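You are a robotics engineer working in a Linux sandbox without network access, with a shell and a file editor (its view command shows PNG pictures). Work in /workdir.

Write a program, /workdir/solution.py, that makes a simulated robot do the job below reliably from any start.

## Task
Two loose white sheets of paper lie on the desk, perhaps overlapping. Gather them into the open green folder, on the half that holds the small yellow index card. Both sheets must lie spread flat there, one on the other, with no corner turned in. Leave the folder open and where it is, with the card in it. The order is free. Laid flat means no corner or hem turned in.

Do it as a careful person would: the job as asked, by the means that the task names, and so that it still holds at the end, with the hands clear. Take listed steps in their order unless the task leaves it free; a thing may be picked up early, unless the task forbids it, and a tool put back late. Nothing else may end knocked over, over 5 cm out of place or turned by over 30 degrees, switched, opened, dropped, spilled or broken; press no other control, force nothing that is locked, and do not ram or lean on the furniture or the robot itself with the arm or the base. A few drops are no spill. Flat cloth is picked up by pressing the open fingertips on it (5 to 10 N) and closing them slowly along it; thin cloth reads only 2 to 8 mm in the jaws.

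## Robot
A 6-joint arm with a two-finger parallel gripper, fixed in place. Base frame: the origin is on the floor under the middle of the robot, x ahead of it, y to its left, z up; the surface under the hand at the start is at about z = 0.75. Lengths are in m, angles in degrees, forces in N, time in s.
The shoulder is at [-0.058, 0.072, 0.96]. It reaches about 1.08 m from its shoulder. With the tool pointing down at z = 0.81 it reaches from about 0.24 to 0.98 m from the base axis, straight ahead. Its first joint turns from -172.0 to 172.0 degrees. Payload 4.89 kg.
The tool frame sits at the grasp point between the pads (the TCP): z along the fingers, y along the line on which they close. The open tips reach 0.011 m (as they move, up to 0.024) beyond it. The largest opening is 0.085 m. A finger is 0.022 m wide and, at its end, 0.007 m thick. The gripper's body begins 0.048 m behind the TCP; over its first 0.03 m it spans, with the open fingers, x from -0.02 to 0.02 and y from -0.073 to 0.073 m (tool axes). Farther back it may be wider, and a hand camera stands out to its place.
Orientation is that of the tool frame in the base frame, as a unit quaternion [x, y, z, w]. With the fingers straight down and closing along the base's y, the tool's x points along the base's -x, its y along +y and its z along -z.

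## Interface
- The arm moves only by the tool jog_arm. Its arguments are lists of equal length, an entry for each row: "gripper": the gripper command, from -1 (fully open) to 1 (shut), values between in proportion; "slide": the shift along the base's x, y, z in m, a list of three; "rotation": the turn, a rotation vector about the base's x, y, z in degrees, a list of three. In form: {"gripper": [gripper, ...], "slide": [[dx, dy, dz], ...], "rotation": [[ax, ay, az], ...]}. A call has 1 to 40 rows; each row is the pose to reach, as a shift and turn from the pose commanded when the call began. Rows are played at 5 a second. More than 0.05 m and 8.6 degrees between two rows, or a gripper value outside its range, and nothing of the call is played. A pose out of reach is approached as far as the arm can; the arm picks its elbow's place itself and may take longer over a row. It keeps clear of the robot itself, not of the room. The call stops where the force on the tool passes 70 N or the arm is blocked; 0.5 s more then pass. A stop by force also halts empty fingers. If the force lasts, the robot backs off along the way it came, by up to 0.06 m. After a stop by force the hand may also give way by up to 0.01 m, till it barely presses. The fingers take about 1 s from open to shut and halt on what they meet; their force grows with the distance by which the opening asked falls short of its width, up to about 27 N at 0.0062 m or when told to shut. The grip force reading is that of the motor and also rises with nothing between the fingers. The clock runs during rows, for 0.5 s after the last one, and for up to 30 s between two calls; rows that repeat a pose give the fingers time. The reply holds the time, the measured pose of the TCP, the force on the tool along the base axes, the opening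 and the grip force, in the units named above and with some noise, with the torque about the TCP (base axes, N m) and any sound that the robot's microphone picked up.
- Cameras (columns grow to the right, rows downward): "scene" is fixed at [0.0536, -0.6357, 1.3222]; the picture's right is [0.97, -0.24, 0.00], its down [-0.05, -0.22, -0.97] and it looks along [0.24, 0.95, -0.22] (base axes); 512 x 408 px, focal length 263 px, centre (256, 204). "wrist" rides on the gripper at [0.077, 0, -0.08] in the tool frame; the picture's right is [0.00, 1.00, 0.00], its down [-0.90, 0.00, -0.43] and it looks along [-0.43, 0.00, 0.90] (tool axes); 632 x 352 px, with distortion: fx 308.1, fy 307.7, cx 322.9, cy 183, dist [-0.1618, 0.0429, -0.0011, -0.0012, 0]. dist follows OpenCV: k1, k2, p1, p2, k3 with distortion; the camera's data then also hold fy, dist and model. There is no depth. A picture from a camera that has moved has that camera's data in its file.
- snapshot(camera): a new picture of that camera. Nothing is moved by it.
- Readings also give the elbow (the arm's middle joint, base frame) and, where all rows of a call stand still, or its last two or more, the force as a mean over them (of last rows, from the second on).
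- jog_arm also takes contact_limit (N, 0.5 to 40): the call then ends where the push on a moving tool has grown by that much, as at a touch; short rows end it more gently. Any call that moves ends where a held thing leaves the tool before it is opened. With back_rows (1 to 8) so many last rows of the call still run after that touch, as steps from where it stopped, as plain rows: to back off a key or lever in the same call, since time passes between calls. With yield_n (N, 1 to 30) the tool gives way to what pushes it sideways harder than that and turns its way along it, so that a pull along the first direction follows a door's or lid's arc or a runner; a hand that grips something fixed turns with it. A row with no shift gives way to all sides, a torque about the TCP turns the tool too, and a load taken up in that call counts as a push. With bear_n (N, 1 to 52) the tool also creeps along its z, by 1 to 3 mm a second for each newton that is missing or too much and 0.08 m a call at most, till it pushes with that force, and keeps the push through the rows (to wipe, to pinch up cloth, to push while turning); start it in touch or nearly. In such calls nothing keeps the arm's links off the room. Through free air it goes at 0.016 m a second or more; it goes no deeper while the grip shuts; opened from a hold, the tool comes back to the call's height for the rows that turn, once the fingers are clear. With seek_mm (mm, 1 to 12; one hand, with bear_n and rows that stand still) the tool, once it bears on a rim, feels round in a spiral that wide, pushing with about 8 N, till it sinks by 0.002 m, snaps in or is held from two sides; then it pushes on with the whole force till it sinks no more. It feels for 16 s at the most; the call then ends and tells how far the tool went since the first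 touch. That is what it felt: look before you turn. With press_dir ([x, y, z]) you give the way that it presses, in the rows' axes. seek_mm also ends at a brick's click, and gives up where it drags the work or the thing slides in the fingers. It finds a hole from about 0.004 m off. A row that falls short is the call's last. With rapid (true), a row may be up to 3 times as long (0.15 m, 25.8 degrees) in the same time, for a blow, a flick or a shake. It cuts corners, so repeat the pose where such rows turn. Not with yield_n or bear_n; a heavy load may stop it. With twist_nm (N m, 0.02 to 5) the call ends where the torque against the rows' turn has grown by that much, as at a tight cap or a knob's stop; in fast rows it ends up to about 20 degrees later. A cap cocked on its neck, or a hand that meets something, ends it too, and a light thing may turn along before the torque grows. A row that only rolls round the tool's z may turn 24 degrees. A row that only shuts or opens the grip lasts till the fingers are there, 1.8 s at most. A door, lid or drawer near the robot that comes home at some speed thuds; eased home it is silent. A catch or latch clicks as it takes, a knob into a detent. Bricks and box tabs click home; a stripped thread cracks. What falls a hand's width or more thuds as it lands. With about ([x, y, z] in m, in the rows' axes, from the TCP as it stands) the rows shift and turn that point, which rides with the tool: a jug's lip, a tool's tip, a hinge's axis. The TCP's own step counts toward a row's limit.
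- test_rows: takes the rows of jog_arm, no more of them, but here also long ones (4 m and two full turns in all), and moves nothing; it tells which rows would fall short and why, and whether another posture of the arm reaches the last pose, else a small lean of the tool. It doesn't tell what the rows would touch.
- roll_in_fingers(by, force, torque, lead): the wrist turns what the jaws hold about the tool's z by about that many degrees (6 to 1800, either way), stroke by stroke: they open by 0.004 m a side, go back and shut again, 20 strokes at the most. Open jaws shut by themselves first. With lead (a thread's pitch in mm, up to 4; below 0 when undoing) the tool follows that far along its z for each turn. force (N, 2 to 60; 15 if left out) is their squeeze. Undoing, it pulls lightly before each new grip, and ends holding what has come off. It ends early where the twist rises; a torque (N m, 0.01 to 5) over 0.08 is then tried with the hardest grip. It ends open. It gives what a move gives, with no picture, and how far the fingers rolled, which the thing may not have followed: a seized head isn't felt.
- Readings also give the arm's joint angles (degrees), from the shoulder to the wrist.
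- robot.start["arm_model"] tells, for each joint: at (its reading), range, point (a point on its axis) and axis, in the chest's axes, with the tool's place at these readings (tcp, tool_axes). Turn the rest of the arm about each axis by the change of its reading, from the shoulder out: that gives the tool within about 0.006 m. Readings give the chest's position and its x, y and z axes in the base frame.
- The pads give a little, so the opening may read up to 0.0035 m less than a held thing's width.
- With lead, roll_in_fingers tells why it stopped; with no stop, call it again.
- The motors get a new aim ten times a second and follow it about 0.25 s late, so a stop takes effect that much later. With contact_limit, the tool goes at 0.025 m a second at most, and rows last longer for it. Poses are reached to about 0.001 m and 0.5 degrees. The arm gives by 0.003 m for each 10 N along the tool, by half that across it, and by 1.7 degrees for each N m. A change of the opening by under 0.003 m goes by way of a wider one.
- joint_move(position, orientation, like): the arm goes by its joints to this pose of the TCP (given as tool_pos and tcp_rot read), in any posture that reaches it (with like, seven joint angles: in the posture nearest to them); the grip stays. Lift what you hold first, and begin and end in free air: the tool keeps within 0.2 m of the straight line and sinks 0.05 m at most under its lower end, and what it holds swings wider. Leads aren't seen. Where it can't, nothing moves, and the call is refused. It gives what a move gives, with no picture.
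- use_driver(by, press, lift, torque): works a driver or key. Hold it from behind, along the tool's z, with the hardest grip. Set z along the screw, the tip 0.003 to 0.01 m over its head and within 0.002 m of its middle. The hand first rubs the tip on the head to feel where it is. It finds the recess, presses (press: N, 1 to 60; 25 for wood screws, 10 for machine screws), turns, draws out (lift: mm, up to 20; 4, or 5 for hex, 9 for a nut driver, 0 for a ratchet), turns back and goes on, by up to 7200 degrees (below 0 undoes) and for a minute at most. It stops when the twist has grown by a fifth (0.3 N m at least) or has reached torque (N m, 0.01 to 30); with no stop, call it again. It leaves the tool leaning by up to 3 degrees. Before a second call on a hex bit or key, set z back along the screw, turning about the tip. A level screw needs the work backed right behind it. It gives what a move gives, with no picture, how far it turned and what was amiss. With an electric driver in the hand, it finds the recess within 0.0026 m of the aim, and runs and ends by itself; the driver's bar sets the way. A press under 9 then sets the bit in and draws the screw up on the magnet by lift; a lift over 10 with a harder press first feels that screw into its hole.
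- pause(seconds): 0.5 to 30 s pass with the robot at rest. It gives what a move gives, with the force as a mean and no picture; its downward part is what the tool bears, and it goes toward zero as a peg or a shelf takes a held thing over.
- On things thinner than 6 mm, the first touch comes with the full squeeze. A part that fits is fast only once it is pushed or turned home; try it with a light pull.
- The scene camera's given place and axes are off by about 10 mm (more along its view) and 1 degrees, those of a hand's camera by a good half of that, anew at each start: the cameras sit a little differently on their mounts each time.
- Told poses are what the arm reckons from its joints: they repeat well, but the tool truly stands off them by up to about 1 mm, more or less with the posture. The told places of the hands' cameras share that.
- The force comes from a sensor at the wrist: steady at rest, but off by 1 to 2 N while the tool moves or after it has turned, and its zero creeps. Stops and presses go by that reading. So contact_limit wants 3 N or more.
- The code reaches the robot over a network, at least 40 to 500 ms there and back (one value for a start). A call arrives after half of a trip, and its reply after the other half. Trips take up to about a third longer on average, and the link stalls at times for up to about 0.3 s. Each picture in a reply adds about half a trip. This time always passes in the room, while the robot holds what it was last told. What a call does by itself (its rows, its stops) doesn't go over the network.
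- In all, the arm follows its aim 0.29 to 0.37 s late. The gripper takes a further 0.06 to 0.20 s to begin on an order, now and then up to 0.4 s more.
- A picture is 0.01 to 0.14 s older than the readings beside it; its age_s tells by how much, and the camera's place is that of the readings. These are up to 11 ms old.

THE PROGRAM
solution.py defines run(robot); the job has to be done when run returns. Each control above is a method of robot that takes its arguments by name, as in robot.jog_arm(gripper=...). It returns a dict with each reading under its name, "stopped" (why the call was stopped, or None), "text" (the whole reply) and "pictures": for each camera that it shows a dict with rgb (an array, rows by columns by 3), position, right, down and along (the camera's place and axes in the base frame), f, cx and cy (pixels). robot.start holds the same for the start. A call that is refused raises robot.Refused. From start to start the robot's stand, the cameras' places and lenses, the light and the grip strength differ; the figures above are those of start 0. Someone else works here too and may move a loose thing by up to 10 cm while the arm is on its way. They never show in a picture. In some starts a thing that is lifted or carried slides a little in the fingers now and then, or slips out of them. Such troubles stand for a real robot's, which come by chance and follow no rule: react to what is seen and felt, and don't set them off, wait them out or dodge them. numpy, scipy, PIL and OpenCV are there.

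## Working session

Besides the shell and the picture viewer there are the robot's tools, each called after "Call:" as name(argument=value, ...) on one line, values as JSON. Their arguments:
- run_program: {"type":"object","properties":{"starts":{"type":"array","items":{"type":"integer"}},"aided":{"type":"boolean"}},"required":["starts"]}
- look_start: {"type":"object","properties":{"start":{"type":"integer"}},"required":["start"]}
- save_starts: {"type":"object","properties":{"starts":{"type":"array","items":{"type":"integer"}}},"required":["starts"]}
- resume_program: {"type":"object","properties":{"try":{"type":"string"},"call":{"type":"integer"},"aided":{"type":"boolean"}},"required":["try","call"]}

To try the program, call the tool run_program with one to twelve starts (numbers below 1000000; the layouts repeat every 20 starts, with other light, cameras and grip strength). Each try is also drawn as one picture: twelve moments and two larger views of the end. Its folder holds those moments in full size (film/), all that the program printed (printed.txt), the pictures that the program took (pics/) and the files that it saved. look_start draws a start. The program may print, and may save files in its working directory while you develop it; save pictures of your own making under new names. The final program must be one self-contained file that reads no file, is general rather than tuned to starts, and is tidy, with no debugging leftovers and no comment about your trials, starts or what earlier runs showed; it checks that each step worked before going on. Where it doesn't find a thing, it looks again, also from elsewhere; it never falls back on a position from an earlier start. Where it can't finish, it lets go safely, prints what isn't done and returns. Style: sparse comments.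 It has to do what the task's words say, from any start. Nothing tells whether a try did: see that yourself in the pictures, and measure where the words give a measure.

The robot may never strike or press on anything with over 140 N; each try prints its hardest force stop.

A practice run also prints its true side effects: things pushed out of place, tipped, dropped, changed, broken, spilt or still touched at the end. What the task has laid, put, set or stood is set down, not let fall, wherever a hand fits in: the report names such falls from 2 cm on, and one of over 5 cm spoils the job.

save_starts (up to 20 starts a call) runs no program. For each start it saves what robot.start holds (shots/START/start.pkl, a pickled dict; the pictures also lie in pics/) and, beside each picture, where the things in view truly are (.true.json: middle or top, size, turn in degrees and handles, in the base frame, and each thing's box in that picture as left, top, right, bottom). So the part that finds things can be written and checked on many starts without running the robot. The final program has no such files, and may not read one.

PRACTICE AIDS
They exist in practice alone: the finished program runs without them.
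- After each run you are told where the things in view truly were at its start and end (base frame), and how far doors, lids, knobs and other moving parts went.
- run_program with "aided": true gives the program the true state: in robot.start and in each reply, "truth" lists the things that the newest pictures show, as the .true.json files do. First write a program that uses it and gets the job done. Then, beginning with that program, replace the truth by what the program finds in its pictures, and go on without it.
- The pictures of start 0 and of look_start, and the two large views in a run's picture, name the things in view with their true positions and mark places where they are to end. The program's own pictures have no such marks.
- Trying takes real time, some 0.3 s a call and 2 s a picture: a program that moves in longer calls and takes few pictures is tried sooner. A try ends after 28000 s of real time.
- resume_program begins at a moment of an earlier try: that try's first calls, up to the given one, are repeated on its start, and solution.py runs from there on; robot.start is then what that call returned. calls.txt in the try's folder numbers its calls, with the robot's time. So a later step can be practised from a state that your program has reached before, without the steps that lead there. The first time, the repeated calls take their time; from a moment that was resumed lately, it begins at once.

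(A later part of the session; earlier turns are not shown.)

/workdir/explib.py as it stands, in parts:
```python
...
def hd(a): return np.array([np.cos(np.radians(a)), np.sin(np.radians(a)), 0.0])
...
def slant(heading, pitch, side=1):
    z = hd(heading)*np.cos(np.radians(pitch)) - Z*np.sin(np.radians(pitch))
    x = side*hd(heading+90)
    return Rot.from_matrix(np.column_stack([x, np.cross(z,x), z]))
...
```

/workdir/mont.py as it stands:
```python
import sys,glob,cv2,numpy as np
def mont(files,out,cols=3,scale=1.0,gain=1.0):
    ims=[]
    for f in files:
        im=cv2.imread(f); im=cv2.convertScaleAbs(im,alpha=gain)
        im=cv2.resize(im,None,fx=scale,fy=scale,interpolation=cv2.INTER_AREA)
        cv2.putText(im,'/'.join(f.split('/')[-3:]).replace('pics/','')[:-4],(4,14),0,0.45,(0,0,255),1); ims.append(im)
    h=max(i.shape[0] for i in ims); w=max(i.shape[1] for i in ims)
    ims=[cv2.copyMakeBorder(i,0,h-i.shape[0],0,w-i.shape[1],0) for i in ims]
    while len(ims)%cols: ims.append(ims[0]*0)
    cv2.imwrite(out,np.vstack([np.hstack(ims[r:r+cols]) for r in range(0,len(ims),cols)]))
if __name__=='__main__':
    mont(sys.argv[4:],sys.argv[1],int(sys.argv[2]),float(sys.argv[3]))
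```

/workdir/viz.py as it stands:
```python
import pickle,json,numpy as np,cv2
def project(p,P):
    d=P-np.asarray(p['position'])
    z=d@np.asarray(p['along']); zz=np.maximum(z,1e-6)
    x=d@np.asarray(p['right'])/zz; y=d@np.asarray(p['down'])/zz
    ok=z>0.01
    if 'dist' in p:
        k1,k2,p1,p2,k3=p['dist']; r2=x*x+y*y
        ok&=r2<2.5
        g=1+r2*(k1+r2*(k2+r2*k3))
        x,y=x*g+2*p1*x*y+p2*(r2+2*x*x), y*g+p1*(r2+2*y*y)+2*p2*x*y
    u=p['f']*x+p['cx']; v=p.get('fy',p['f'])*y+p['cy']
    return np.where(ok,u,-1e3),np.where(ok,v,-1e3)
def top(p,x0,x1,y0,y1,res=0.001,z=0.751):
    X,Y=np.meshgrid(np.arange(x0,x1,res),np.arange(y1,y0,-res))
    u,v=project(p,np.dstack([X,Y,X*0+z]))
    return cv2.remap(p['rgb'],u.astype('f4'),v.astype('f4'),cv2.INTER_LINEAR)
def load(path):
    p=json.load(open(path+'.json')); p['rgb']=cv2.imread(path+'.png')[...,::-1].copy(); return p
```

Call:
run_program(starts=[2,11,8], aided=true)

```text
start 2: the program ran to its end; ended at 68 s after 41 calls; force stops 0; side effects: none; picture: runs/003_start2/film.png
truly, at the start (base frame, m): sheet of paper middle [0.633, 0.47, 0.751], its own corners [[0.455, 0.433, 0.75], [0.608, 0.29, 0.75], [0.811, 0.507, 0.752], [0.657, 0.65, 0.751]], 100% lying open; open folder top [0.372, 0.678, 0.751], turned -19.0 degrees; sheet of paper middle [0.779, 0.323, 0.751], its own corners [[0.601, 0.285, 0.75], [0.756, 0.143, 0.75], [0.956, 0.362, 0.751], [0.801, 0.504, 0.752]], 100% lying open; right monitor power key middle [0.824, 0.023, 0.866], slid to -0.0 (shut 0.0, open 0.002); right monitor brighter key middle [0.844, 0.041, 0.867], slid to -0.0 (shut 0.0, open 0.002); right monitor dimmer key middle [0.86, 0.055, 0.868], slid to -0.0 (shut 0.0, open 0.002)
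truly, at the end (base frame, m): sheet of paper middle [0.642, 0.005, 0.75], its own corners [[0.609, 0.184, 0.75], [0.462, 0.034, 0.75], [0.674, -0.174, 0.751], [0.821, -0.025, 0.75]], 100% lying open; open folder top [0.372, 0.678, 0.751], turned -19.0 degrees; sheet of paper middle [0.777, 0.322, 0.75], its own corners [[0.6, 0.281, 0.75], [0.757, 0.141, 0.75], [0.955, 0.363, 0.75], [0.798, 0.503, 0.75]], 100% lying open; right monitor power key middle [0.824, 0.023, 0.866], slid to -0.0 (shut 0.0, open 0.002); right monitor brighter key middle [0.844, 0.041, 0.867], slid to -0.0 (shut 0.0, open 0.002); right monitor dimmer key middle [0.86, 0.055, 0.868], slid to -0.0 (shut 0.0, open 0.002); right monitor screen middle [1.003, 0.157, 1.002], turned to 1.6 degrees (shut 0.0, open 12.0)
truly, parts that move: right monitor power key slides from 0 (shut) to 2 (open) mm: -0 at the start, -0 to -0 on the way, -0 at the end; right monitor brighter key slides from 0 (shut) to 2 (open) mm: -0 at the start, -0 to -0 on the way, -0 at the end; right monitor dimmer key slides from 0 (shut) to 2 (open) mm: -0 at the start, -0 to -0 on the way, -0 at the end; menu key slides from 0 (shut) to 3 (open) mm: -0 at the start, -0 to -0 on the way, -0 at the end; right ctrl key slides from 0 (shut) to 3 (open) mm: -0 at the start, -0 to -0 on the way, -0 at the end; sym key slides from 0 (shut) to 3 (open) mm: -0 at the start, -0 to -0 on the way, -0 at the end; left key slides from 0 (shut) to 3 (open) mm: -0 at the start, -0 to -0 on the way, -0 at the end; right alt key slides from 0 (shut) to 3 (open) mm: -0 at the start, -0 to -0 on the way, -0 at the end
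58, 'own_corners': [[0.591, 0.164, 0.75], [0.464, 0.037, 0.853], [0.672, -0.174, 0.85], [0.799, -0.048, 0.75]], 'lies_open': 0.86}
    sheet {'centre': [0.777, 0.322, 0.75], 'top_z': 0.751, 'own_corners': [[0.6, 0.281, 0.75], [0.757, 0.141, 0.75], [0.955, 0.363, 0.75], [0.798, 0.503, 0.75]], 'lies_open': 1.0}
lift t=52.6 [0.5719, -0.063, 0.9984] F [0.2, 4.5, -0.3] open 0.0017 ff 34.9 stop None []
    sheet {'centre': [0.595, -0.036, 0.895], 'top_z': 1.0, 'own_corners': [[0.534, 0.069, 0.788], [0.448, -0.022, 0.956], [0.598, -0.191, 0.949], [0.672, -0.107, 0.772]], 'lies_open': 0.46}
    sheet {'centre': [0.777, 0.322, 0.75], 'top_z': 0.751, 'own_corners': [[0.6, 0.281, 0.75], [0.757, 0.141, 0.75], [0.955, 0.363, 0.75], [0.798, 0.503, 0.75]], 'lies_open': 1.0}
lower t=57.5 [0.5717, -0.0635, 0.7834] F [0.3, 4.2, -0.2] open 0.0017 ff 35.0 stop None []
    sheet {'centre': [0.64, 0.004, 0.755], 'top_z': 0.783, 'own_corners': [[0.607, 0.182, 0.75], [0.463, 0.035, 0.775], [0.675, -0.172, 0.778], [0.819, -0.026, 0.75]], 'lies_open': 0.99}
    sheet {'centre': [0.777, 0.322, 0.75], 'top_z': 0.751, 'own_corners': [[0.6, 0.281, 0.75], [0.757, 0.141, 0.75], [0.955, 0.363, 0.75], [0.798, 0.503, 0.75]], 'lies_open': 1.0}
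open t=60.9 [0.5717, -0.0634, 0.7835] F [0.0, 4.6, 0.1] open 0.0171 ff 0.0 stop None []
    sheet {'centre': [0.642, 0.005, 0.755], 'top_z': 0.776, 'own_corners': [[0.61, 0.184, 0.75], [0.463, 0.036, 0.77], [0.674, -0.173, 0.77], [0.821, -0.025, 0.75]], 'lies_open': 0.99}
    sheet {'centre': [0.777, 0.322, 0.75], 'top_z': 0.751, 'own_corners': [[0.6, 0.281, 0.75], [0.757, 0.141, 0.75], [0.955, 0.363, 0.75], [0.798, 0.503, 0.75]], 'lies_open': 1.0}
back t=63.5 [0.5365, -0.0988, 0.7834] F [0.2, 4.8, -0.3] open 0.0171 ff 0.1 stop None []
    sheet {'centre': [0.642, 0.005, 0.75], 'top_z': 0.751, 'own_corners': [[0.609, 0.184, 0.75], [0.462, 0.034, 0.75], [0.674, -0.174, 0.751], [0.821, -0.025, 0.75]], 'lies_open': 1.0}
    sheet {'centre': [0.777, 0.322, 0.75], 'top_z': 0.751, 'own_corners': [[0.6, 0.281, 0.75], [0.757, 0.141, 0.75], [0.955, 0.363, 0.75], [0.798, 0.503, 0.75]], 'lies_open': 1.0}
    sheet {'centre': [0.642, 0.005, 0.75], 'top_z': 0.751, 'own_corners': [[0.609, 0.184, 0.75], [0.462, 0.034, 0.75], [0.674, -0.174, 0.751], [0.821, -0.025, 0.75]], 'lies_open': 1.0}
    sheet {'centre': [0.777, 0.322, 0.75], 'top_z': 0.751, 'own_corners': [[0.6, 0.281, 0.75], [0.757, 0.141, 0.75], [0.955, 0.363, 0.75], [0.798, 0.503, 0.75]], 'lies_open': 1.0}

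start 11: the program ran to its end; ended at 29 s after 25 calls; force stops 0; side effects: none; picture: runs/003_start11/film.png
truly, at the start (base frame, m): sheet of paper middle [0.633, 0.47, 0.751], its own corners [[0.455, 0.433, 0.75], [0.608, 0.29, 0.75], [0.811, 0.508, 0.752], [0.657, 0.651, 0.751]], 100% lying open; open folder top [0.372, 0.679, 0.751], turned -19.0 degrees; sheet of paper middle [0.778, 0.323, 0.751], its own corners [[0.601, 0.285, 0.75], [0.756, 0.143, 0.75], [0.956, 0.362, 0.751], [0.801, 0.504, 0.752]], 100% lying open
truly, at the end (base frame, m): sheet of paper middle [0.377, 0.676, 0.751], its own corners [[0.229, 0.571, 0.751], [0.427, 0.501, 0.751], [0.526, 0.781, 0.755], [0.328, 0.851, 0.751]], 100% lying open; open folder top [0.363, 0.683, 0.751], turned -19.0 degrees; sheet of paper middle [0.778, 0.323, 0.75], its own corners [[0.601, 0.285, 0.75], [0.756, 0.143, 0.75], [0.956, 0.362, 0.75], [0.801, 0.504, 0.75]], 100% lying open; green folder middle [0.359, 0.685, 0.753], turned -19.0 degrees; index card middle [0.306, 0.721, 0.754], turned -38.0 degrees; left monitor screen middle [0.517, 0.948, 1.003], turned to 0.0 degrees (shut 0.0, open 12.0); left mouse right button middle [0.646, 0.825, 0.772], slid to -0.0 (shut 0.0, open 0.001); left mouse wheel middle [0.662, 0.823, 0.769], turned to 0.0 degrees (shut 0.0, open 360.0); left mouse left button middle [0.676, 0.831, 0.772], slid to -0.0 (shut 0.0, open 0.001); left computer mouse middle [0.656, 0.854, 0.765], turned -78.0 degrees; folder cover middle [0.133, 0.762, 0.751], turned to 180.0 degrees (shut 0.0, open 180.0); left monitor middle [0.539, 0.979, 0.922], turned -42.0 degrees; alt key middle [0.72, 0.836, 0.791], slid to -0.0 (shut 0.0, open 0.003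); space key middle [0.771, 0.786, 0.791], slid to -0.0 (shut 0.0, open 0.003); letter v key middle [0.768, 0.814, 0.786], slid to -0.0 (shut 0.0, open 0.003)
truly, parts that move: menu key slides from 0 (shut) to 3 (open) mm: -0 at the start, -0 to -0 on the way, -0 at the end; sym key slides from 0 (shut) to 3 (open) mm: -0 at the start, -0 to -0 on the way, -0 at the end; keypad dot key slides from 0 (shut) to 3 (open) mm: -0 at the start, -0 to -0 on the way, -0 at the end; right alt key slides from 0 (shut) to 3 (open) mm: -0 at the start, -0 to -0 on the way, -0 at the end; right shift key slides from 0 (shut) to 3 (open) mm: -0 at the start, -0 to -0 on the way, -0 at the end; keypad enter key slides from 0 (shut) to 3 (open) mm: -0 at the start, -0 to -0 on the way, -0 at the end; slash key slides from 0 (shut) to 3 (open) mm: -0 at the start, -0 to -0 on the way, -0 at the end; dot key slides from 0 (shut) to 3 (open) mm: -0 at the start, -0 to -0 on the way, -0 at the end
'top_z': 0.752, 'own_corners': [[0.342, 0.5, 0.751], [0.54, 0.431, 0.75], [0.638, 0.711, 0.751], [0.44, 0.781, 0.751]], 'lies_open': 1.0}
    sheet {'centre': [0.778, 0.323, 0.75], 'top_z': 0.751, 'own_corners': [[0.601, 0.285, 0.75], [0.756, 0.143, 0.75], [0.956, 0.362, 0.75], [0.801, 0.504, 0.75]], 'lies_open': 1.0}
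     index card [0.369, 0.68, 0.753] -45.0
     green folder [0.365, 0.681, 0.753] -19.0
drag t=21.0 [0.4985, 0.6132, 0.7728] F [0.5, -1.9, 2.8] open 0.0435 ff 0.0 stop None []
    sheet {'centre': [0.453, 0.629, 0.754], 'top_z': 0.768, 'own_corners': [[0.306, 0.523, 0.768], [0.504, 0.455, 0.75], [0.6, 0.736, 0.75], [0.401, 0.803, 0.751]], 'lies_open': 1.0}
    sheet {'centre': [0.778, 0.323, 0.75], 'top_z': 0.751, 'own_corners': [[0.601, 0.285, 0.75], [0.756, 0.143, 0.75], [0.956, 0.362, 0.75], [0.801, 0.504, 0.75]], 'lies_open': 1.0}
     green folder [0.363, 0.683, 0.753] -19.0
     index card [0.345, 0.694, 0.753] -47.0
drag t=23.6 [0.4596, 0.637, 0.7731] F [0.9, -1.5, 3.3] open 0.0412 ff 0.9 stop None []
    sheet {'centre': [0.417, 0.652, 0.751], 'top_z': 0.753, 'own_corners': [[0.269, 0.547, 0.751], [0.467, 0.477, 0.75], [0.566, 0.757, 0.75], [0.368, 0.827, 0.751]], 'lies_open': 1.0}
    sheet {'centre': [0.778, 0.323, 0.75], 'top_z': 0.751, 'own_corners': [[0.601, 0.285, 0.75], [0.756, 0.143, 0.75], [0.956, 0.362, 0.75], [0.801, 0.504, 0.75]], 'lies_open': 1.0}
     green folder [0.36, 0.684, 0.753] -19.0
     index card [0.315, 0.714, 0.753] -44.0
drag t=26.0 [0.4201, 0.6611, 0.7741] F [0.1, -1.2, 2.9] open 0.0405 ff 0.0 stop None []
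    sheet {'centre': [0.378, 0.676, 0.751], 'top_z': 0.755, 'own_corners': [[0.23, 0.571, 0.751], [0.428, 0.501, 0.751], [0.526, 0.781, 0.755], [0.328, 0.851, 0.751]], 'lies_open': 1.0}
    sheet {'centre': [0.778, 0.323, 0.75], 'top_z': 0.751, 'own_corners': [[0.601, 0.285, 0.75], [0.756, 0.143, 0.75], [0.956, 0.362, 0.75], [0.801, 0.504, 0.75]], 'lies_open': 1.0}
     green folder [0.359, 0.685, 0.753] -19.0
     index card [0.306, 0.721, 0.754] -38.0
    sheet {'centre': [0.377, 0.676, 0.751], 'top_z': 0.755, 'own_corners': [[0.229, 0.571, 0.751], [0.427, 0.501, 0.751], [0.526, 0.781, 0.755], [0.328, 0.851, 0.751]], 'lies_open': 1.0}
    sheet {'centre': [0.778, 0.323, 0.75], 'top_z': 0.751, 'own_corners': [[0.601, 0.285, 0.75], [0.756, 0.143, 0.75], [0.956, 0.362, 0.75], [0.801, 0.504, 0.75]], 'lies_open': 1.0}
     green folder [0.359, 0.685, 0.753] -19.0
     index card [0.306, 0.721, 0.754] -38.0

start 8: the program ran to its end; ended at 41 s after 33 calls; force stops 0; side effects: none; picture: runs/003_start8/film.png
truly, at the start (base frame, m): sheet of paper middle [0.633, 0.47, 0.751], its own corners [[0.455, 0.433, 0.75], [0.608, 0.29, 0.75], [0.811, 0.507, 0.752], [0.657, 0.65, 0.751]], 100% lying open; open folder top [0.372, 0.678, 0.751], turned -19.0 degrees; sheet of paper middle [0.779, 0.323, 0.751], its own corners [[0.601, 0.285, 0.75], [0.756, 0.143, 0.75], [0.956, 0.362, 0.751], [0.801, 0.504, 0.752]], 100% lying open; right monitor power key middle [0.824, 0.023, 0.866], slid to -0.0 (shut 0.0, open 0.002); right monitor brighter key middle [0.844, 0.041, 0.867], slid to -0.0 (shut 0.0, open 0.002); right monitor dimmer key middle [0.86, 0.055, 0.868], slid to -0.0 (shut 0.0, open 0.002)
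truly, at the end (base frame, m): sheet of paper middle [0.632, 0.469, 0.752], its own corners [[0.456, 0.431, 0.751], [0.604, 0.291, 0.75], [0.81, 0.505, 0.75], [0.657, 0.649, 0.75]], 100% lying open; open folder top [0.372, 0.678, 0.751], turned -19.0 degrees; sheet of paper middle [0.782, 0.322, 0.75], its own corners [[0.604, 0.285, 0.75], [0.758, 0.142, 0.75], [0.961, 0.359, 0.75], [0.807, 0.502, 0.751]], 100% lying open; index card middle [0.372, 0.678, 0.752], turned -45.0 degrees; green folder middle [0.368, 0.68, 0.753], turned -19.0 degrees
truly, parts that move: right monitor power key slides from 0 (shut) to 2 (open) mm: -0 at the start, -0 to -0 on the way, -0 at the end; right monitor brighter key slides from 0 (shut) to 2 (open) mm: -0 at the start, -0 to -0 on the way, -0 at the end; right monitor dimmer key slides from 0 (shut) to 2 (open) mm: -0 at the start, -0 to -0 on the way, -0 at the end; menu key slides from 0 (shut) to 3 (open) mm: -0 at the start, -0 to -0 on the way, -0 at the end; right ctrl key slides from 0 (shut) to 3 (open) mm: -0 at the start, -0 to -0 on the way, -0 at the end; sym key slides from 0 (shut) to 3 (open) mm: -0 at the start, -0 to -0 on the way, -0 at the end; left key slides from 0 (shut) to 3 (open) mm: -0 at the start, -0 to -0 on the way, -0 at the end; right alt key slides from 0 (shut) to 3 (open) mm: -0 at the start, -0 to -0 on the way, -0 at the end
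rs': [[0.46, 0.429, 0.75], [0.599, 0.294, 0.75], [0.811, 0.502, 0.75], [0.659, 0.647, 0.75]], 'lies_open': 0.99}
    sheet {'centre': [0.781, 0.323, 0.75], 'top_z': 0.752, 'own_corners': [[0.603, 0.283, 0.75], [0.759, 0.142, 0.75], [0.958, 0.363, 0.75], [0.802, 0.503, 0.751]], 'lies_open': 1.0}
     index card [0.372, 0.678, 0.752] -45.0
     green folder [0.368, 0.68, 0.753] -19.0
up t=31.6 [0.5643, 0.3965, 0.8121] F [-0.8, 0.5, 1.1] open 0.0695 ff 0.1 stop stopped in row 4: the held thing left the tool; the commanded pose is now the measured one []
    sheet {'centre': [0.631, 0.47, 0.75], 'top_z': 0.751, 'own_corners': [[0.452, 0.438, 0.75], [0.602, 0.291, 0.75], [0.81, 0.503, 0.75], [0.66, 0.65, 0.75]], 'lies_open': 1.0}
    sheet {'centre': [0.781, 0.323, 0.75], 'top_z': 0.751, 'own_corners': [[0.603, 0.283, 0.75], [0.759, 0.142, 0.75], [0.958, 0.363, 0.75], [0.803, 0.503, 0.751]], 'lies_open': 1.0}
     index card [0.372, 0.678, 0.752] -45.0
     green folder [0.368, 0.68, 0.753] -19.0
touch t=36.2 [0.5652, 0.3971, 0.7616] F [-0.2, -0.2, 0.6] open 0.0853 ff 0.5 stop stopped in row 8: the force on the tool changed by as much as was asked; the commanded pose now lies on the row's line, as far along as the tool got []
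bear t=37.5 [0.5649, 0.3968, 0.7615] F [0.2, 0.6, 6.0] open 0.0857 ff 0.3 stop None []
close t=40.0 [0.5652, 0.3968, 0.7687] F [0.2, 0.7, 7.1] open 0.0641 ff 3.1 stop None []
    sheet {'centre': [0.633, 0.467, 0.757], 'top_z': 0.784, 'own_corners': [[0.46, 0.431, 0.757], [0.587, 0.298, 0.752], [0.812, 0.492, 0.75], [0.666, 0.643, 0.75]], 'lies_open': 0.96}
    sheet {'centre': [0.781, 0.321, 0.75], 'top_z': 0.752, 'own_corners': [[0.604, 0.281, 0.75], [0.76, 0.141, 0.75], [0.959, 0.361, 0.75], [0.803, 0.502, 0.751]], 'lies_open': 1.0}
     index card [0.372, 0.678, 0.752] -45.0
     green folder [0.368, 0.68, 0.753] -19.0
up t=41.3 [0.5651, 0.3965, 0.8117] F [0.5, -0.3, -2.8] open 0.0644 ff 0.2 stop stopped in row 4: the held thing left the tool; the commanded pose is now the measured one []
    sheet {'centre': [0.632, 0.469, 0.752], 'top_z': 0.768, 'own_corners': [[0.456, 0.431, 0.751], [0.604, 0.291, 0.75], [0.81, 0.505, 0.75], [0.657, 0.649, 0.75]], 'lies_open': 1.0}
    sheet {'centre': [0.782, 0.322, 0.75], 'top_z': 0.751, 'own_corners': [[0.604, 0.285, 0.75], [0.758, 0.142, 0.75], [0.961, 0.359, 0.75], [0.807, 0.502, 0.751]], 'lies_open': 1.0}
     index card [0.372, 0.678, 0.752] -45.0
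     green folder [0.368, 0.68, 0.753] -19.0
```

```bash
cd /workdir; grep -v "index card\|green folder\|0.77[78], 0.32\|elbow\|chest" runs/003_start2/printed.txt | cut -c1-200 | sed "s/'//g; s/own_corners//" | head -42; python3 mont.py pics/a.png 4 0.7 $(ls runs/003_start2/pics/*.png | tail -n +3 | head -20)
```

```text
touch t=7.7 [0.6334, 0.4705, 0.773] F [0.1, 0.0, 0.9] open 0.0428 ff 0.1 stop stopped in row 6: the force on the tool changed by as much as was asked; the commanded pose now lies on the rows line, as
bear t=9.2 [0.6336, 0.4705, 0.7729] F [-0.6, -0.4, 4.4] open 0.0428 ff 0.0 stop None []
drag t=14.9 [0.4176, 0.1907, 0.7729] F [0.3, 1.1, 3.2] open 0.0428 ff 0.0 stop None []
    sheet {centre: [0.417, 0.191, 0.75], top_z: 0.751, : [[0.239, 0.154, 0.75], [0.393, 0.011, 0.75], [0.595, 0.228, 0.751], [0.442, 0.371, 0.75]], lies_open: 1.0}
drag t=20.9 [0.6144, -0.0218, 0.773] F [-0.6, 4.4, 4.6] open 0.0428 ff 0.2 stop None []
    sheet {centre: [0.615, -0.021, 0.75], top_z: 0.751, : [[0.583, 0.158, 0.75], [0.435, 0.009, 0.75], [0.646, -0.2, 0.751], [0.794, -0.051, 0.75]], lies_open: 1.0}
drag t=23.9 [0.5607, -0.0765, 0.7727] F [1.0, 4.2, 4.4] open 0.0428 ff 1.0 stop None []
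    sheet {centre: [0.561, -0.076, 0.75], top_z: 0.751, : [[0.53, 0.103, 0.75], [0.382, -0.046, 0.748], [0.593, -0.255, 0.748], [0.74, -0.106, 0.75]], lies_open: 1.0}
    sheet {centre: [0.561, -0.076, 0.75], top_z: 0.751, : [[0.529, 0.103, 0.75], [0.381, -0.046, 0.747], [0.592, -0.255, 0.748], [0.74, -0.106, 0.75]], lies_open: 1.0}
pre t=29.7 [0.4231, -0.2117, 0.8481] F [0.2, 4.2, -0.6] open 0.054 ff 0.1 stop None []
time: 29.7
tool_pos: [0.4231, -0.2117, 0.8481]
tcp_rot: [0.354, 0.853, 0.354, 0.146]
force: [0.2, 4.2, -0.6]
wrist_torque: [-0.42, 0.04, -0.29]
opening: 0.054
finger_force: 0.1
joint angles: [-72.9, 9.3, 0.0, 134.8, 119.0, 51.4, -36.8]
joints allow a turn about the tools z of: [210.0, -130.0]
    sheet {centre: [0.561, -0.076, 0.75], top_z: 0.751, : [[0.529, 0.103, 0.75], [0.381, -0.046, 0.747], [0.592, -0.255, 0.748], [0.74, -0.106, 0.75]], lies_open: 1.0}
pre t=31.7 [0.4517, -0.1827, 0.7533] F [0.5, 4.3, -0.1] open 0.0512 ff 0.0 stop None []
in t=34.4 [0.5049, -0.1304, 0.7538] F [0.1, 4.2, 0.0] open 0.0512 ff 0.1 stop None []
    sheet {centre: [0.561, -0.076, 0.75], top_z: 0.751, : [[0.529, 0.103, 0.75], [0.381, -0.046, 0.747], [0.592, -0.255, 0.748], [0.74, -0.106, 0.75]], lies_open: 1.0}
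scoop t=37.7 [0.5046, -0.1303, 0.7929] F [0.1, 4.6, -1.0] open 0.0512 ff 0.1 stop None []
    sheet {centre: [0.561, -0.076, 0.756], top_z: 0.779, : [[0.529, 0.103, 0.75], [0.383, -0.044, 0.773], [0.594, -0.253, 0.773], [0.74, -0.106, 0.75]], lies_open: 0.99}
shut t=41.6 [0.4981, -0.138, 0.7886] F [0.9, 4.5, -0.7] open 0.0017 ff 34.9 stop None []
    sheet {centre: [0.566, -0.071, 0.757], top_z: 0.788, : [[0.532, 0.107, 0.75], [0.389, -0.039, 0.78], [0.601, -0.246, 0.783], [0.744, -0.101, 0.75]], lies_open: 0.98}
push t=45.7 [0.5721, -0.0635, 0.7986] F [0.0, 4.3, -0.4] open 0.0017 ff 35.0 stop None []
    sheet {centre: [0.638, 0.002, 0.76], top_z: 0.798, : [[0.605, 0.179, 0.75], [0.464, 0.036, 0.791], [0.676, -0.171, 0.794], [0.817, -0.029, 0.75]], lies_open: 0.96}
lift t=49.0 [0.5712, -0.0632, 0.8586] F [0.5, 4.2, -0.7] open 0.0017 ff 35.0 stop None []
    sheet {centre: [0.628, -0.008, 0.792], top_z: 0.858, : [[0.591, 0.164, 0.75], [0.464, 0.037, 0.853], [0.672, -0.174, 0.85], [0.799, -0.048, 0.75]], lies_open: 0.86}
lift t=52.6 [0.5719, -0.063, 0.9984] F [0.2, 4.5, -0.3] open 0.0017 ff 34.9 stop None []
    sheet {centre: [0.595, -0.036, 0.895], top_z: 1.0, : [[0.534, 0.069, 0.788], [0.448, -0.022, 0.956], [0.598, -0.191, 0.949], [0.672, -0.107, 0.772]], lies_open: 0.46}
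lower t=57.5 [0.5717, -0.0635, 0.7834] F [0.3, 4.2, -0.2] open 0.0017 ff 35.0 stop None []
    sheet {centre: [0.64, 0.004, 0.755], top_z: 0.783, : [[0.607, 0.182, 0.75], [0.463, 0.035, 0.775], [0.675, -0.172, 0.778], [0.819, -0.026, 0.75]], lies_open: 0.99}
open t=60.9 [0.5717, -0.0634, 0.7835] F [0.0, 4.6, 0.1] open 0.0171 ff 0.0 stop None []
    sheet {centre: [0.642, 0.005, 0.755], top_z: 0.776, : [[0.61, 0.184, 0.75], [0.463, 0.036, 0.77], [0.674, -0.173, 0.77], [0.821, -0.025, 0.75]], lies_open: 0.99}
back t=63.5 [0.5365, -0.0988, 0.7834] F [0.2, 4.8, -0.3] open 0.0171 ff 0.1 stop None []
    sheet {centre: [0.642, 0.005, 0.75], top_z: 0.751, : [[0.609, 0.184, 0.75], [0.462, 0.034, 0.75], [0.674, -0.174, 0.751], [0.821, -0.025, 0.75]], lies_open: 1.0}
    sheet {centre: [0.642, 0.005, 0.75], top_z: 0.751, : [[0.609, 0.184, 0.75], [0.462, 0.034, 0.75], [0.674, -0.174, 0.751], [0.821, -0.025, 0.75]], lies_open: 1.0}
```

View /workdir/pics/a.png

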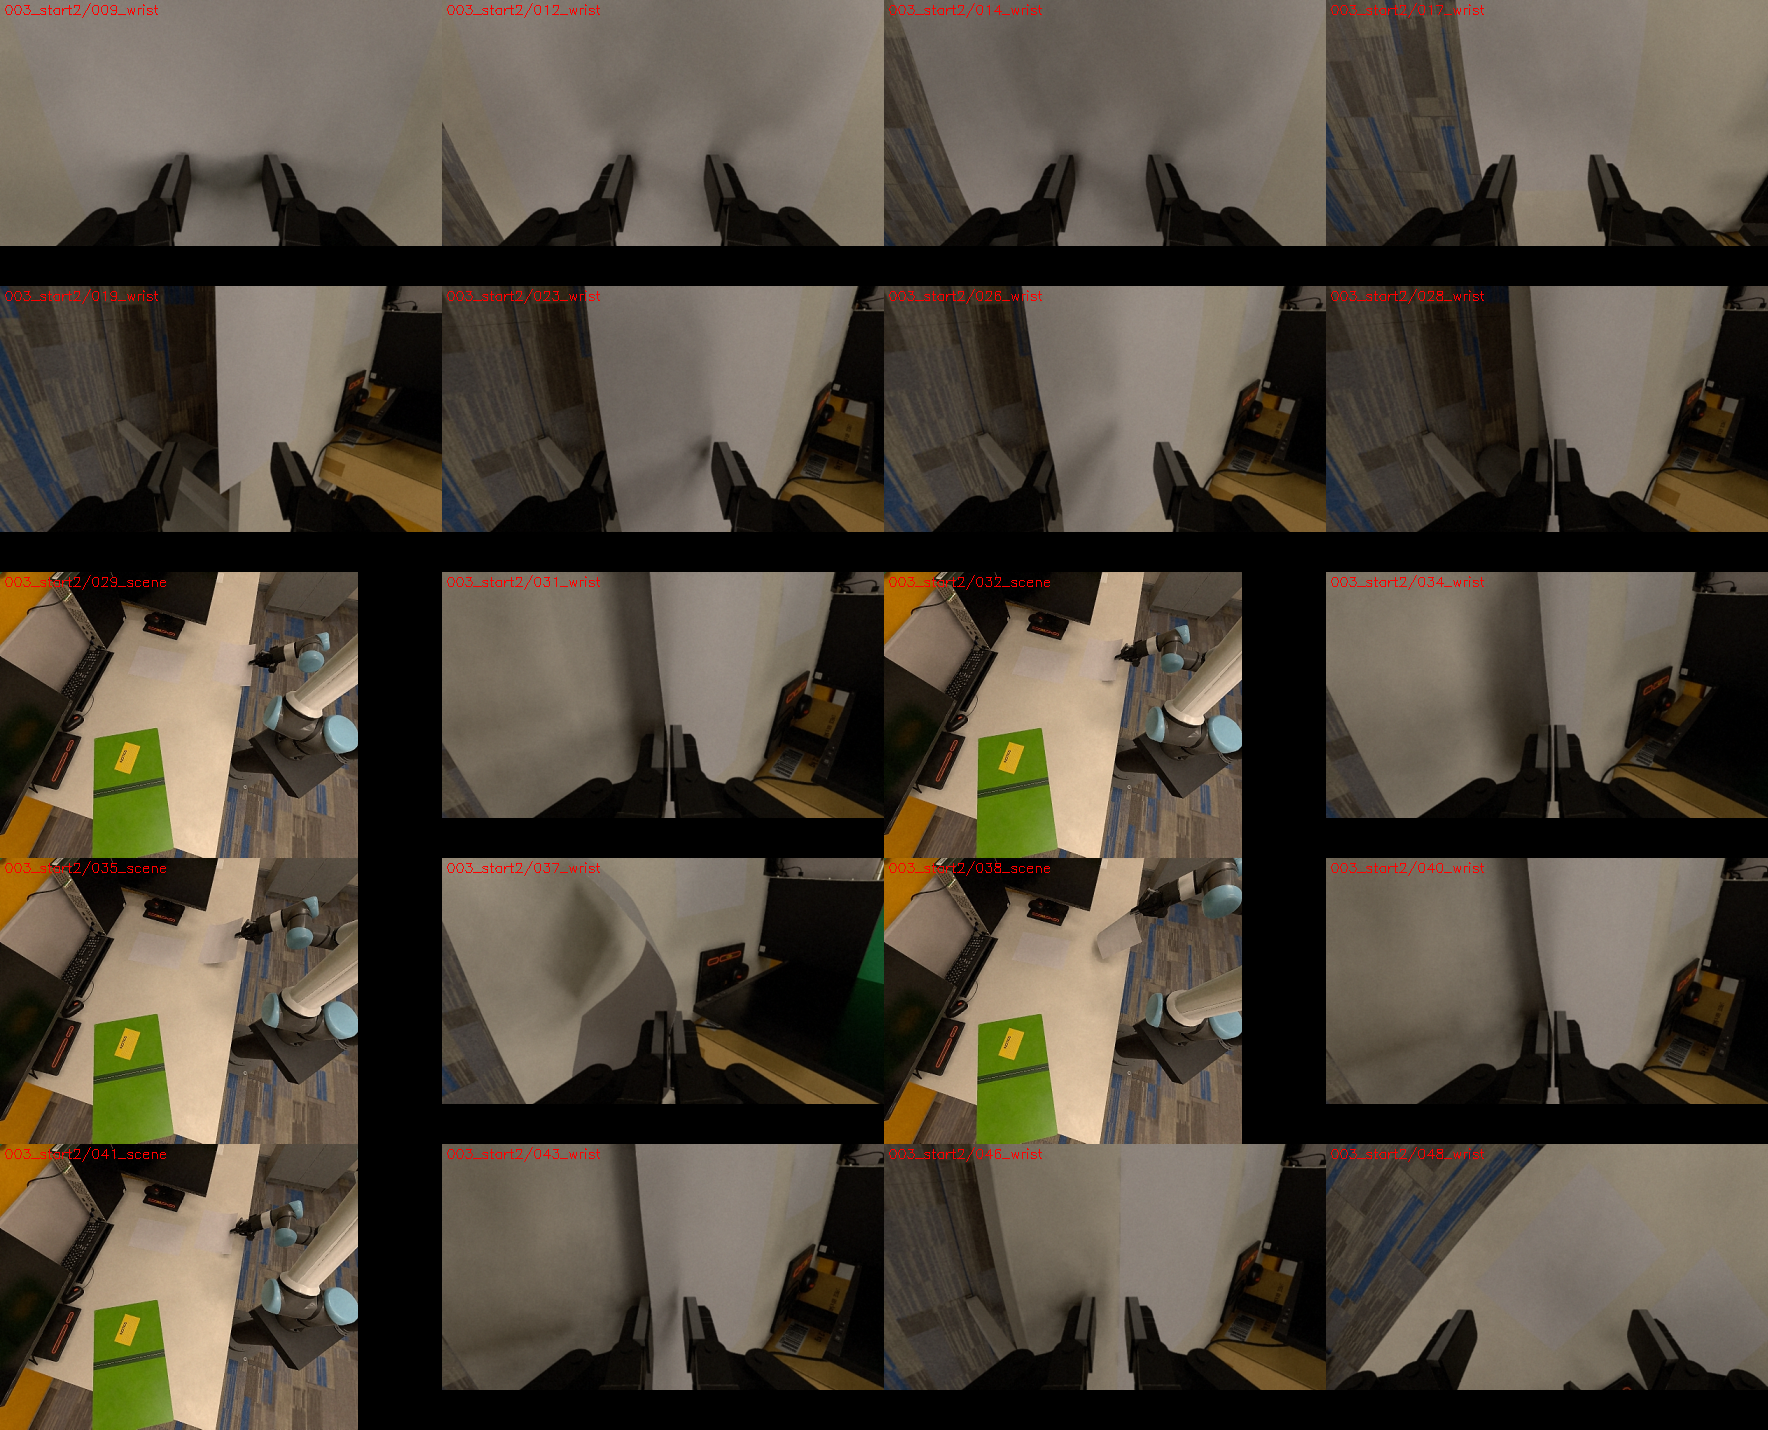

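```bash
cd /workdir; cat > kin.py <<'E'
import pickle, numpy as np
from explib import *
from scipy.optimize import least_squares
d=pickle.load(open('shots/2/start.pkl','rb')); M=d['arm_model']; C=np.array(d['chest position'])
IDX=[0,1,3,4,5,6]
def fk(q,allp=False):
    R=Rot.identity(); t=np.zeros(3); pts=[]
    for qi,i in zip(q,IDX):
        p=R.apply(M['point'][i])+t; ax=R.apply(M['axis'][i]); pts.append(p+C)
        r=Rot.from_rotvec(ax/np.linalg.norm(ax)*np.radians(qi-M['at'][i]))
        R=r*R; t=r.apply(t-p)+p
    P=R.apply(M['tcp'])+t+C; RR=R*Rot.from_matrix(np.array(M['tool_axes']).T)
    return (P,RR,pts) if allp else (P,RR)
def ik(p,R,q0):
    def f(q):
        P,RR=fk(q); return np.r_[(P-p)*5,(RR*R.inv()).as_rotvec()]
    s=least_squares(f,q0); return s.x,s.cost
def path(keys,q0,n=8):
    q=np.array(q0,float)
    for (p0,h0,pi0,s),(p1,h1,pi1,_) in zip(keys,keys[1:]):
        for t in np.linspace(0,1,n):
            q,c=ik(np.array(p0)*(1-t)+np.array(p1)*t,slant(h0*(1-t)+h1*t,pi0*(1-t)+pi1*t,s),q)
        P,_,pts=fk(q,True)
        print(np.round(P,2),np.round(q),'%.0e'%c,'w1',np.round(pts[3],2),np.round(pts[4],2),'w2',np.round(pts[5],2))
if __name__=='__main__':
  n,t=hd(45),hd(-45)
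  for T in (0.45,0.38):
    for s in (1,-1):
        print('pull',T,s)
        e=n*0.26+t*T+Z*0.79
        path([(e,45,45,s),(e,45,45,s),(n*0.40+t*T+Z*0.79,45,45,s),(n*0.42+t*0.15+Z*0.79,45,45,s),([0.38,0.45,0.8],-19,45,s),([0.48,0.58,0.8],-19,45,s),([0.28,0.71,0.785],-19,45,s)],[-70,9,135,119,51,-37 if s==1 else 143])
  print('short')
  path([(e,45,45,1),(e,45,45,1),(n*0.40+t*T+Z*1.0,45,45,1),([0.38,0.45,1.0],71,45,1),([0.33,0.55,0.785],71,45,1)],[-70,9,135,119,51,-37])
E
python3 kin.py
```

```text
pull 0.45 1
[ 0.5  -0.13  0.79] [-58.  22. 139. 149.  46. -17.] 1e-21 w1 [ 0.22 -0.24  0.98] [ 0.33 -0.17  0.98] w2 [ 0.43 -0.21  0.89]
[ 0.6  -0.04  0.79] [-38.  31. 133. 171.  45.  10.] 4e-23 w1 [ 0.32 -0.2   0.95] [ 0.4  -0.1   0.95] w2 [ 0.53 -0.11  0.89]
[0.4  0.19 0.79] [-18.  47. 166. 237.  51.  36.] 1e-14 w1 [ 0.16 -0.02  0.92] [0.2  0.1  0.92] w2 [0.33 0.12 0.89]
[0.38 0.45 0.8 ] [ 58.  36. 119. 168. 134. 162.] 1e-15 w1 [0.27 0.36 0.95] [0.17 0.42 0.95] w2 [0.28 0.48 0.9 ]
[0.48 0.58 0.8 ] [ 57.  48.  90. 153. 133. 160.] 4e-27 w1 [0.37 0.48 0.95] [0.26 0.55 0.95] w2 [0.38 0.61 0.9 ]
[0.28 0.71 0.79] [ 76.  55.  73. 123. 135. 186.] 5e-22 w1 [0.22 0.64 0.96] [0.09 0.67 0.96] w2 [0.18 0.74 0.89]
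pull 0.45 -1
[ 0.5  -0.13  0.79] [-58.  22. 139. 149.  46. 163.] 9e-22 w1 [ 0.22 -0.24  0.98] [ 0.33 -0.17  0.98] w2 [ 0.43 -0.21  0.89]
[ 0.6  -0.04  0.79] [-38.  31. 133. 171.  45. 190.] 3e-23 w1 [ 0.32 -0.2   0.95] [ 0.4  -0.1   0.95] w2 [ 0.53 -0.11  0.89]
[0.4  0.19 0.79] [-18.  47. 166. 237.  51. 216.] 1e-14 w1 [ 0.16 -0.02  0.92] [0.2  0.1  0.92] w2 [0.33 0.12 0.89]
[0.38 0.45 0.8 ] [ 58.  36. 119. 168. 134. 342.] 1e-15 w1 [0.27 0.36 0.95] [0.17 0.42 0.95] w2 [0.29 0.48 0.9 ]
[0.48 0.58 0.8 ] [ 57.  48.  90. 153. 133. 340.] 8e-27 w1 [0.37 0.48 0.95] [0.26 0.55 0.95] w2 [0.39 0.61 0.9 ]
[0.28 0.71 0.79] [ 76.  55.  73. 123. 135. 366.] 5e-22 w1 [0.22 0.64 0.96] [0.09 0.67 0.96] w2 [0.19 0.74 0.89]
pull 0.38 1
[ 0.45 -0.08  0.79] [-60.  17. 149. 151.  47. -21.] 6e-18 w1 [ 0.17 -0.18  0.99] [ 0.28 -0.12  0.99] w2 [ 0.38 -0.16  0.89]
[0.55 0.01 0.79] [-36.  28. 143. 180.  46.  12.] 1e-21 w1 [ 0.28 -0.15  0.95] [ 0.35 -0.05  0.95] w2 [ 0.48 -0.06  0.89]
[0.4  0.19 0.79] [-18.  47. 166. 237.  51.  36.] 9e-17 w1 [ 0.16 -0.02  0.92] [0.2  0.1  0.92] w2 [0.33 0.12 0.89]
[0.38 0.45 0.8 ] [ 58.  36. 119. 168. 134. 162.] 1e-15 w1 [0.27 0.36 0.95] [0.17 0.42 0.95] w2 [0.28 0.48 0.9 ]
[0.48 0.58 0.8 ] [ 57.  48.  90. 153. 133. 160.] 1e-26 w1 [0.37 0.48 0.95] [0.26 0.55 0.95] w2 [0.38 0.61 0.9 ]
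[0.28 0.71 0.79] [ 76.  55.  73. 123. 135. 186.] 4e-22 w1 [0.22 0.64 0.96] [0.09 0.67 0.96] w2 [0.18 0.74 0.89]
pull 0.38 -1
[ 0.45 -0.08  0.79] [-60.  17. 149. 151.  47. 159.] 6e-18 w1 [ 0.17 -0.18  0.99] [ 0.28 -0.12  0.99] w2 [ 0.38 -0.16  0.89]
[0.55 0.01 0.79] [-36.  28. 143. 180.  46. 192.] 1e-21 w1 [ 0.28 -0.15  0.95] [ 0.35 -0.05  0.95] w2 [ 0.48 -0.06  0.89]
[0.4  0.19 0.79] [-18.  47. 166. 237.  51. 216.] 9e-17 w1 [ 0.16 -0.02  0.92] [0.2  0.1  0.92] w2 [0.33 0.12 0.89]
[0.38 0.45 0.8 ] [ 58.  36. 119. 168. 134. 342.] 1e-15 w1 [0.27 0.36 0.95] [0.17 0.42 0.95] w2 [0.29 0.48 0.9 ]
[0.48 0.58 0.8 ] [ 57.  48.  90. 153. 133. 340.] 9e-27 w1 [0.37 0.48 0.95] [0.26 0.55 0.95] w2 [0.39 0.61 0.9 ]
[0.28 0.71 0.79] [ 76.  55.  73. 123. 135. 366.] 5e-22 w1 [0.22 0.64 0.96] [0.09 0.67 0.96] w2 [0.19 0.74 0.89]
short
[ 0.45 -0.08  0.79] [-60.  17. 149. 151.  47. -21.] 6e-18 w1 [ 0.17 -0.18  0.99] [ 0.28 -0.12  0.99] w2 [ 0.38 -0.16  0.89]
[0.55 0.01 1.  ] [-36.  -8. 133. 133.  46.  12.] 3e-20 w1 [ 0.28 -0.15  1.16] [ 0.35 -0.05  1.16] w2 [ 0.48 -0.06  1.1 ]
[0.38 0.45 1.  ] [ 27.   1. 133. 170.  61.  56.] 5e-16 w1 [0.31 0.14 1.11] [0.25 0.25 1.11] w2 [0.35 0.35 1.1 ]
[0.33 0.55 0.78] [ 43.  42. 129. 212.  71.  70.] 8e-20 w1 [0.31 0.24 0.89] [0.22 0.34 0.89] w2 [0.3  0.45 0.89]
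```

```bash
cd /workdir; python3 -c "
from viz import *
outs=[]
for s in range(20):
    p=load(f'shots/{s}/pics/000_wrist')
    im=cv2.GaussianBlur(p['rgb'].astype('f4'),(0,0),1.5)+2
    L=np.log(im); c=L[...,2]-(L[...,0]+L[...,1])/2
    light=(im.min(2)>80)
    m=np.median(c[light])
    g=cv2.applyColorMap(np.clip((c-m+0.08)/0.24*255,0,255).astype('u1'),cv2.COLORMAP_JET)
    g[~light]=0
    cv2.putText(g,'%d %.2f %s'%(s,m,np.median(im[light],0).astype(int)),(5,20),0,0.6,(255,255,255),2)
    outs.append(cv2.resize(g,None,fx=0.62,fy=0.62,interpolation=cv2.INTER_AREA))
cv2.imwrite('pics/a.png',np.vstack([np.hstack(outs[i:i+4]) for i in range(0,20,4)]))
"
```

```text
(no output)
```

View /workdir/pics/a.png

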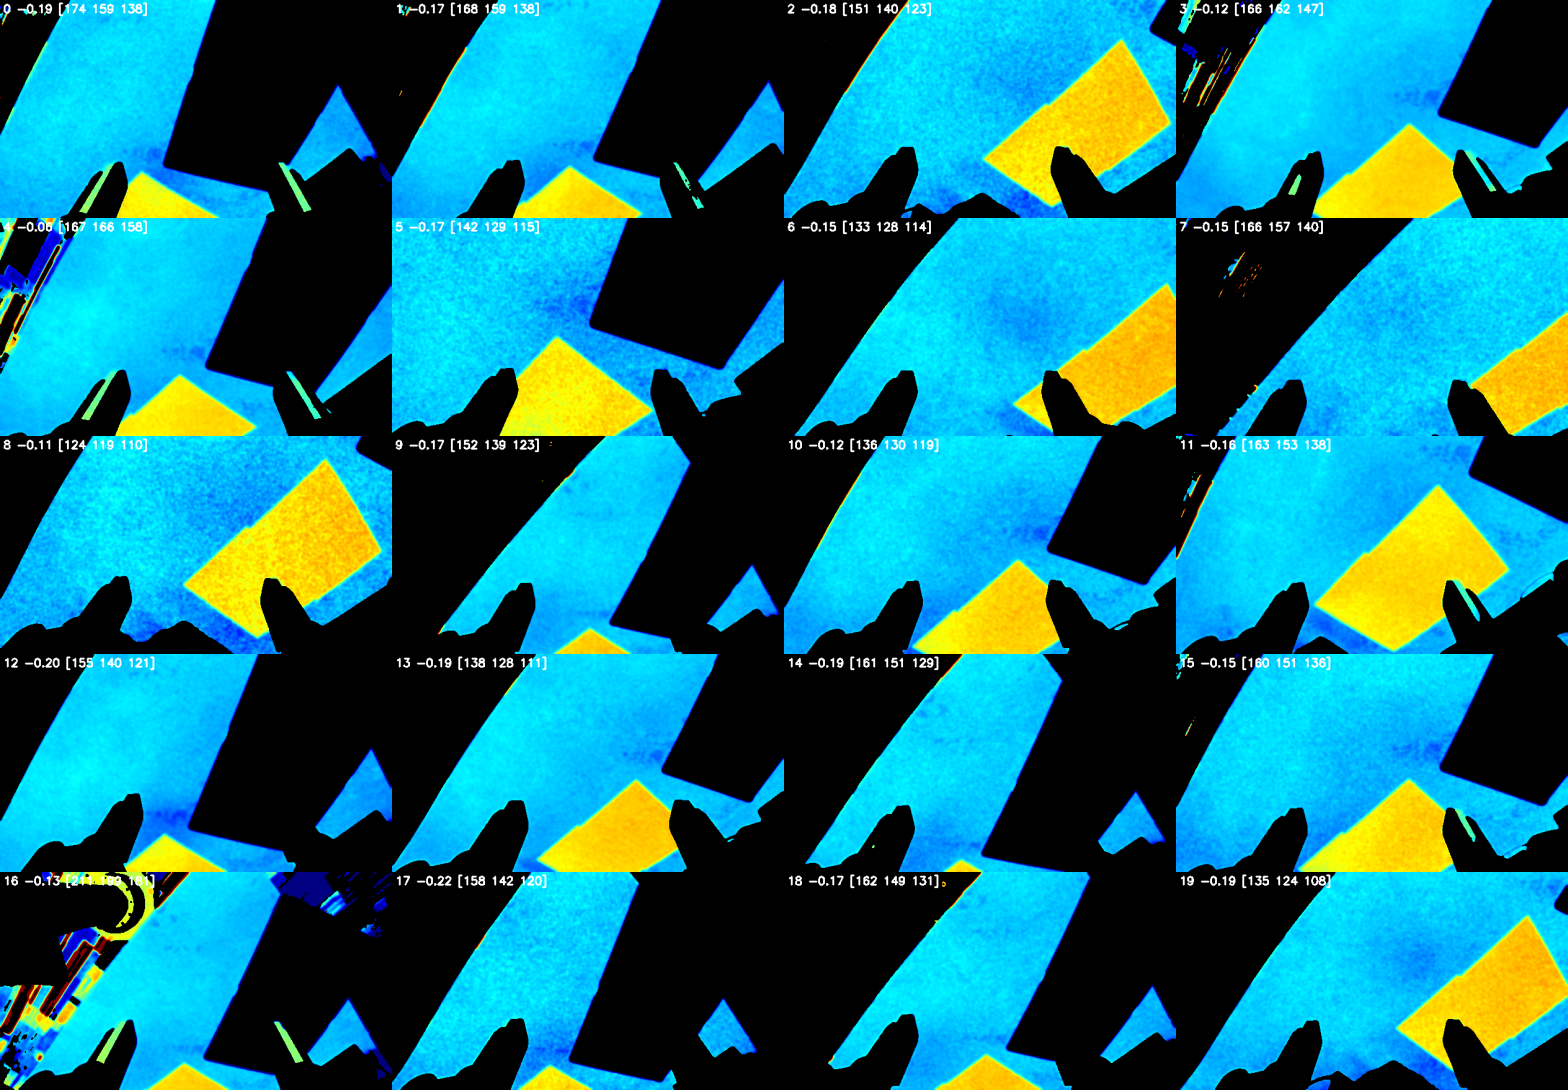

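```bash
cd /workdir; cat >> explib.py <<'E'
def grasp(h, pitch=45, skew=25):
    return slant(h, pitch, 1) * Rot.from_euler('y', skew, degrees=True)
E
cat > k2.py <<'E'
from kin import *
n,t=hd(45),hd(-45)
def path2(keys,q0,skew,pitch):
    q=np.array(q0,float); mx=np.full(6,-999.); mn=np.full(6,999.)
    for (p0,h0),(p1,h1) in zip(keys,keys[1:]):
        for s in np.linspace(0,1,8):
            q,c=ik(np.array(p0)*(1-s)+np.array(p1)*s,grasp(h0*(1-s)+h1*s,pitch,skew),q); mx=np.maximum(mx,q); mn=np.minimum(mn,q)
        P,_,pts=fk(q,True)
        print(np.round(P,2),np.round(q),'%.0e'%c,'w1',np.round(pts[3],2),np.round(pts[4],2))
    print(' range',mn.round(),mx.round())
for skew,pitch in ((25,45),(30,45),(35,50)):
    e=n*0.255+t*0.44+Z*0.79
    F=np.array([0.277,0.711,0.785]); E=F+0.22*hd(-19)-0.08*hd(71)+Z*0.02
    path2([(e-n*0.06-Z*0.04,45),(e-n*0.06-Z*0.04,45),(e,45),(n*0.38+t*0.40+Z*0.8,45),(n*0.46+t*0.10+Z*0.8,0),(E,-19),(F,-19),(F-0.1*hd(-19),-19)],[-70,9,135,119,51,-37],skew,pitch)
E
python3 k2.py
```

```text
[ 0.45 -0.17  0.75] [-61.  32. 120. 110.  60. -38.] 1e-24 w1 [ 0.26 -0.35  0.97] [ 0.38 -0.29  0.97]
[ 0.49 -0.13  0.79] [-54.  27. 120. 108.  55. -32.] 4e-16 w1 [ 0.31 -0.32  1.01] [ 0.41 -0.25  1.01]
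[ 0.55 -0.01  0.8 ] [-39.  26. 123. 120.  47. -16.] 2e-13 w1 [ 0.37 -0.24  1.  ] [ 0.45 -0.14  1.  ]
[0.4  0.25 0.8 ] [  6.  55. 160. 261.  69.  94.] 8e-21 w1 [0.18 0.02 0.88] [0.17 0.15 0.88]
[0.46 0.56 0.81] [ 53.  47. 109. 199. 119. 140.] 1e-18 w1 [0.34 0.38 0.89] [0.24 0.46 0.89]
[0.28 0.71 0.79] [ 75.  54.  92. 176. 132. 162.] 7e-23 w1 [0.2  0.55 0.89] [0.07 0.58 0.89]
[0.18 0.74 0.79] [ 84.  55.  86. 164. 136. 172.] 2e-14 w1 [0.12 0.59 0.9 ] [-0.01  0.61  0.9 ]
 range [-61.  21.  86. 108.  40. -38.] [ 84.  55. 162. 261. 136. 172.]
[ 0.45 -0.17  0.75] [-59.  34. 116. 104.  62. -39.] 2e-25 w1 [ 0.29 -0.37  0.97] [ 0.39 -0.3   0.97]
[ 0.49 -0.13  0.79] [-53.  30. 116. 102.  57. -34.] 3e-16 w1 [ 0.33 -0.34  1.01] [ 0.43 -0.26  1.01]
[ 0.55 -0.01  0.8 ] [-39.  28. 119. 112.  48. -20.] 1e-13 w1 [ 0.39 -0.25  1.01] [ 0.47 -0.15  1.01]
[0.4  0.25 0.8 ] [ -0.  58. 160. 264.  60.  90.] 1e-19 w1 [0.18 0.01 0.88] [0.18 0.13 0.88]
[0.46 0.56 0.81] [ 52.  48. 110. 206. 115. 137.] 3e-18 w1 [0.34 0.37 0.88] [0.24 0.44 0.88]
[0.28 0.71 0.79] [ 75.  55.  94. 185. 130. 157.] 7e-23 w1 [0.2  0.53 0.87] [0.08 0.57 0.87]
[0.18 0.74 0.79] [ 83.  56.  89. 174. 135. 167.] 2e-14 w1 [0.12 0.58 0.88] [-0.01  0.59  0.88]
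 range [-59.  22.  89. 102.  38. -39.] [ 83.  58. 162. 264. 135. 167.]
[ 0.45 -0.17  0.75] [-57.  35. 113. 101.  67. -35.] 2e-26 w1 [ 0.31 -0.37  0.97] [ 0.42 -0.3   0.97]
[ 0.49 -0.13  0.79] [-50.  31. 112.  98.  62. -30.] 4e-16 w1 [ 0.36 -0.35  1.01] [ 0.45 -0.26  1.01]
[ 0.55 -0.01  0.8 ] [-36.  30. 114. 106.  53. -18.] 4e-14 w1 [ 0.42 -0.26  1.01] [ 0.5  -0.16  1.01]
[0.4  0.25 0.8 ] [ -5.  53. 161. 252.  52.  85.] 2e-19 w1 [ 0.18 -0.    0.89] [0.19 0.12 0.89]
[0.46 0.56 0.81] [ 49.  47. 113. 209. 106. 138.] 4e-18 w1 [0.35 0.34 0.88] [0.25 0.42 0.88]
[0.28 0.71 0.79] [ 73.  54.  97. 192. 123. 156.] 9e-23 w1 [0.21 0.51 0.87] [0.09 0.55 0.87]
[0.18 0.74 0.79] [ 82.  55.  92. 183. 129. 165.] 2e-14 w1 [0.13 0.56 0.88] [0.01 0.57 0.88]
 range [-57.  20.  92.  98.  39. -35.] [ 82.  55. 162. 252. 129. 165.]
```

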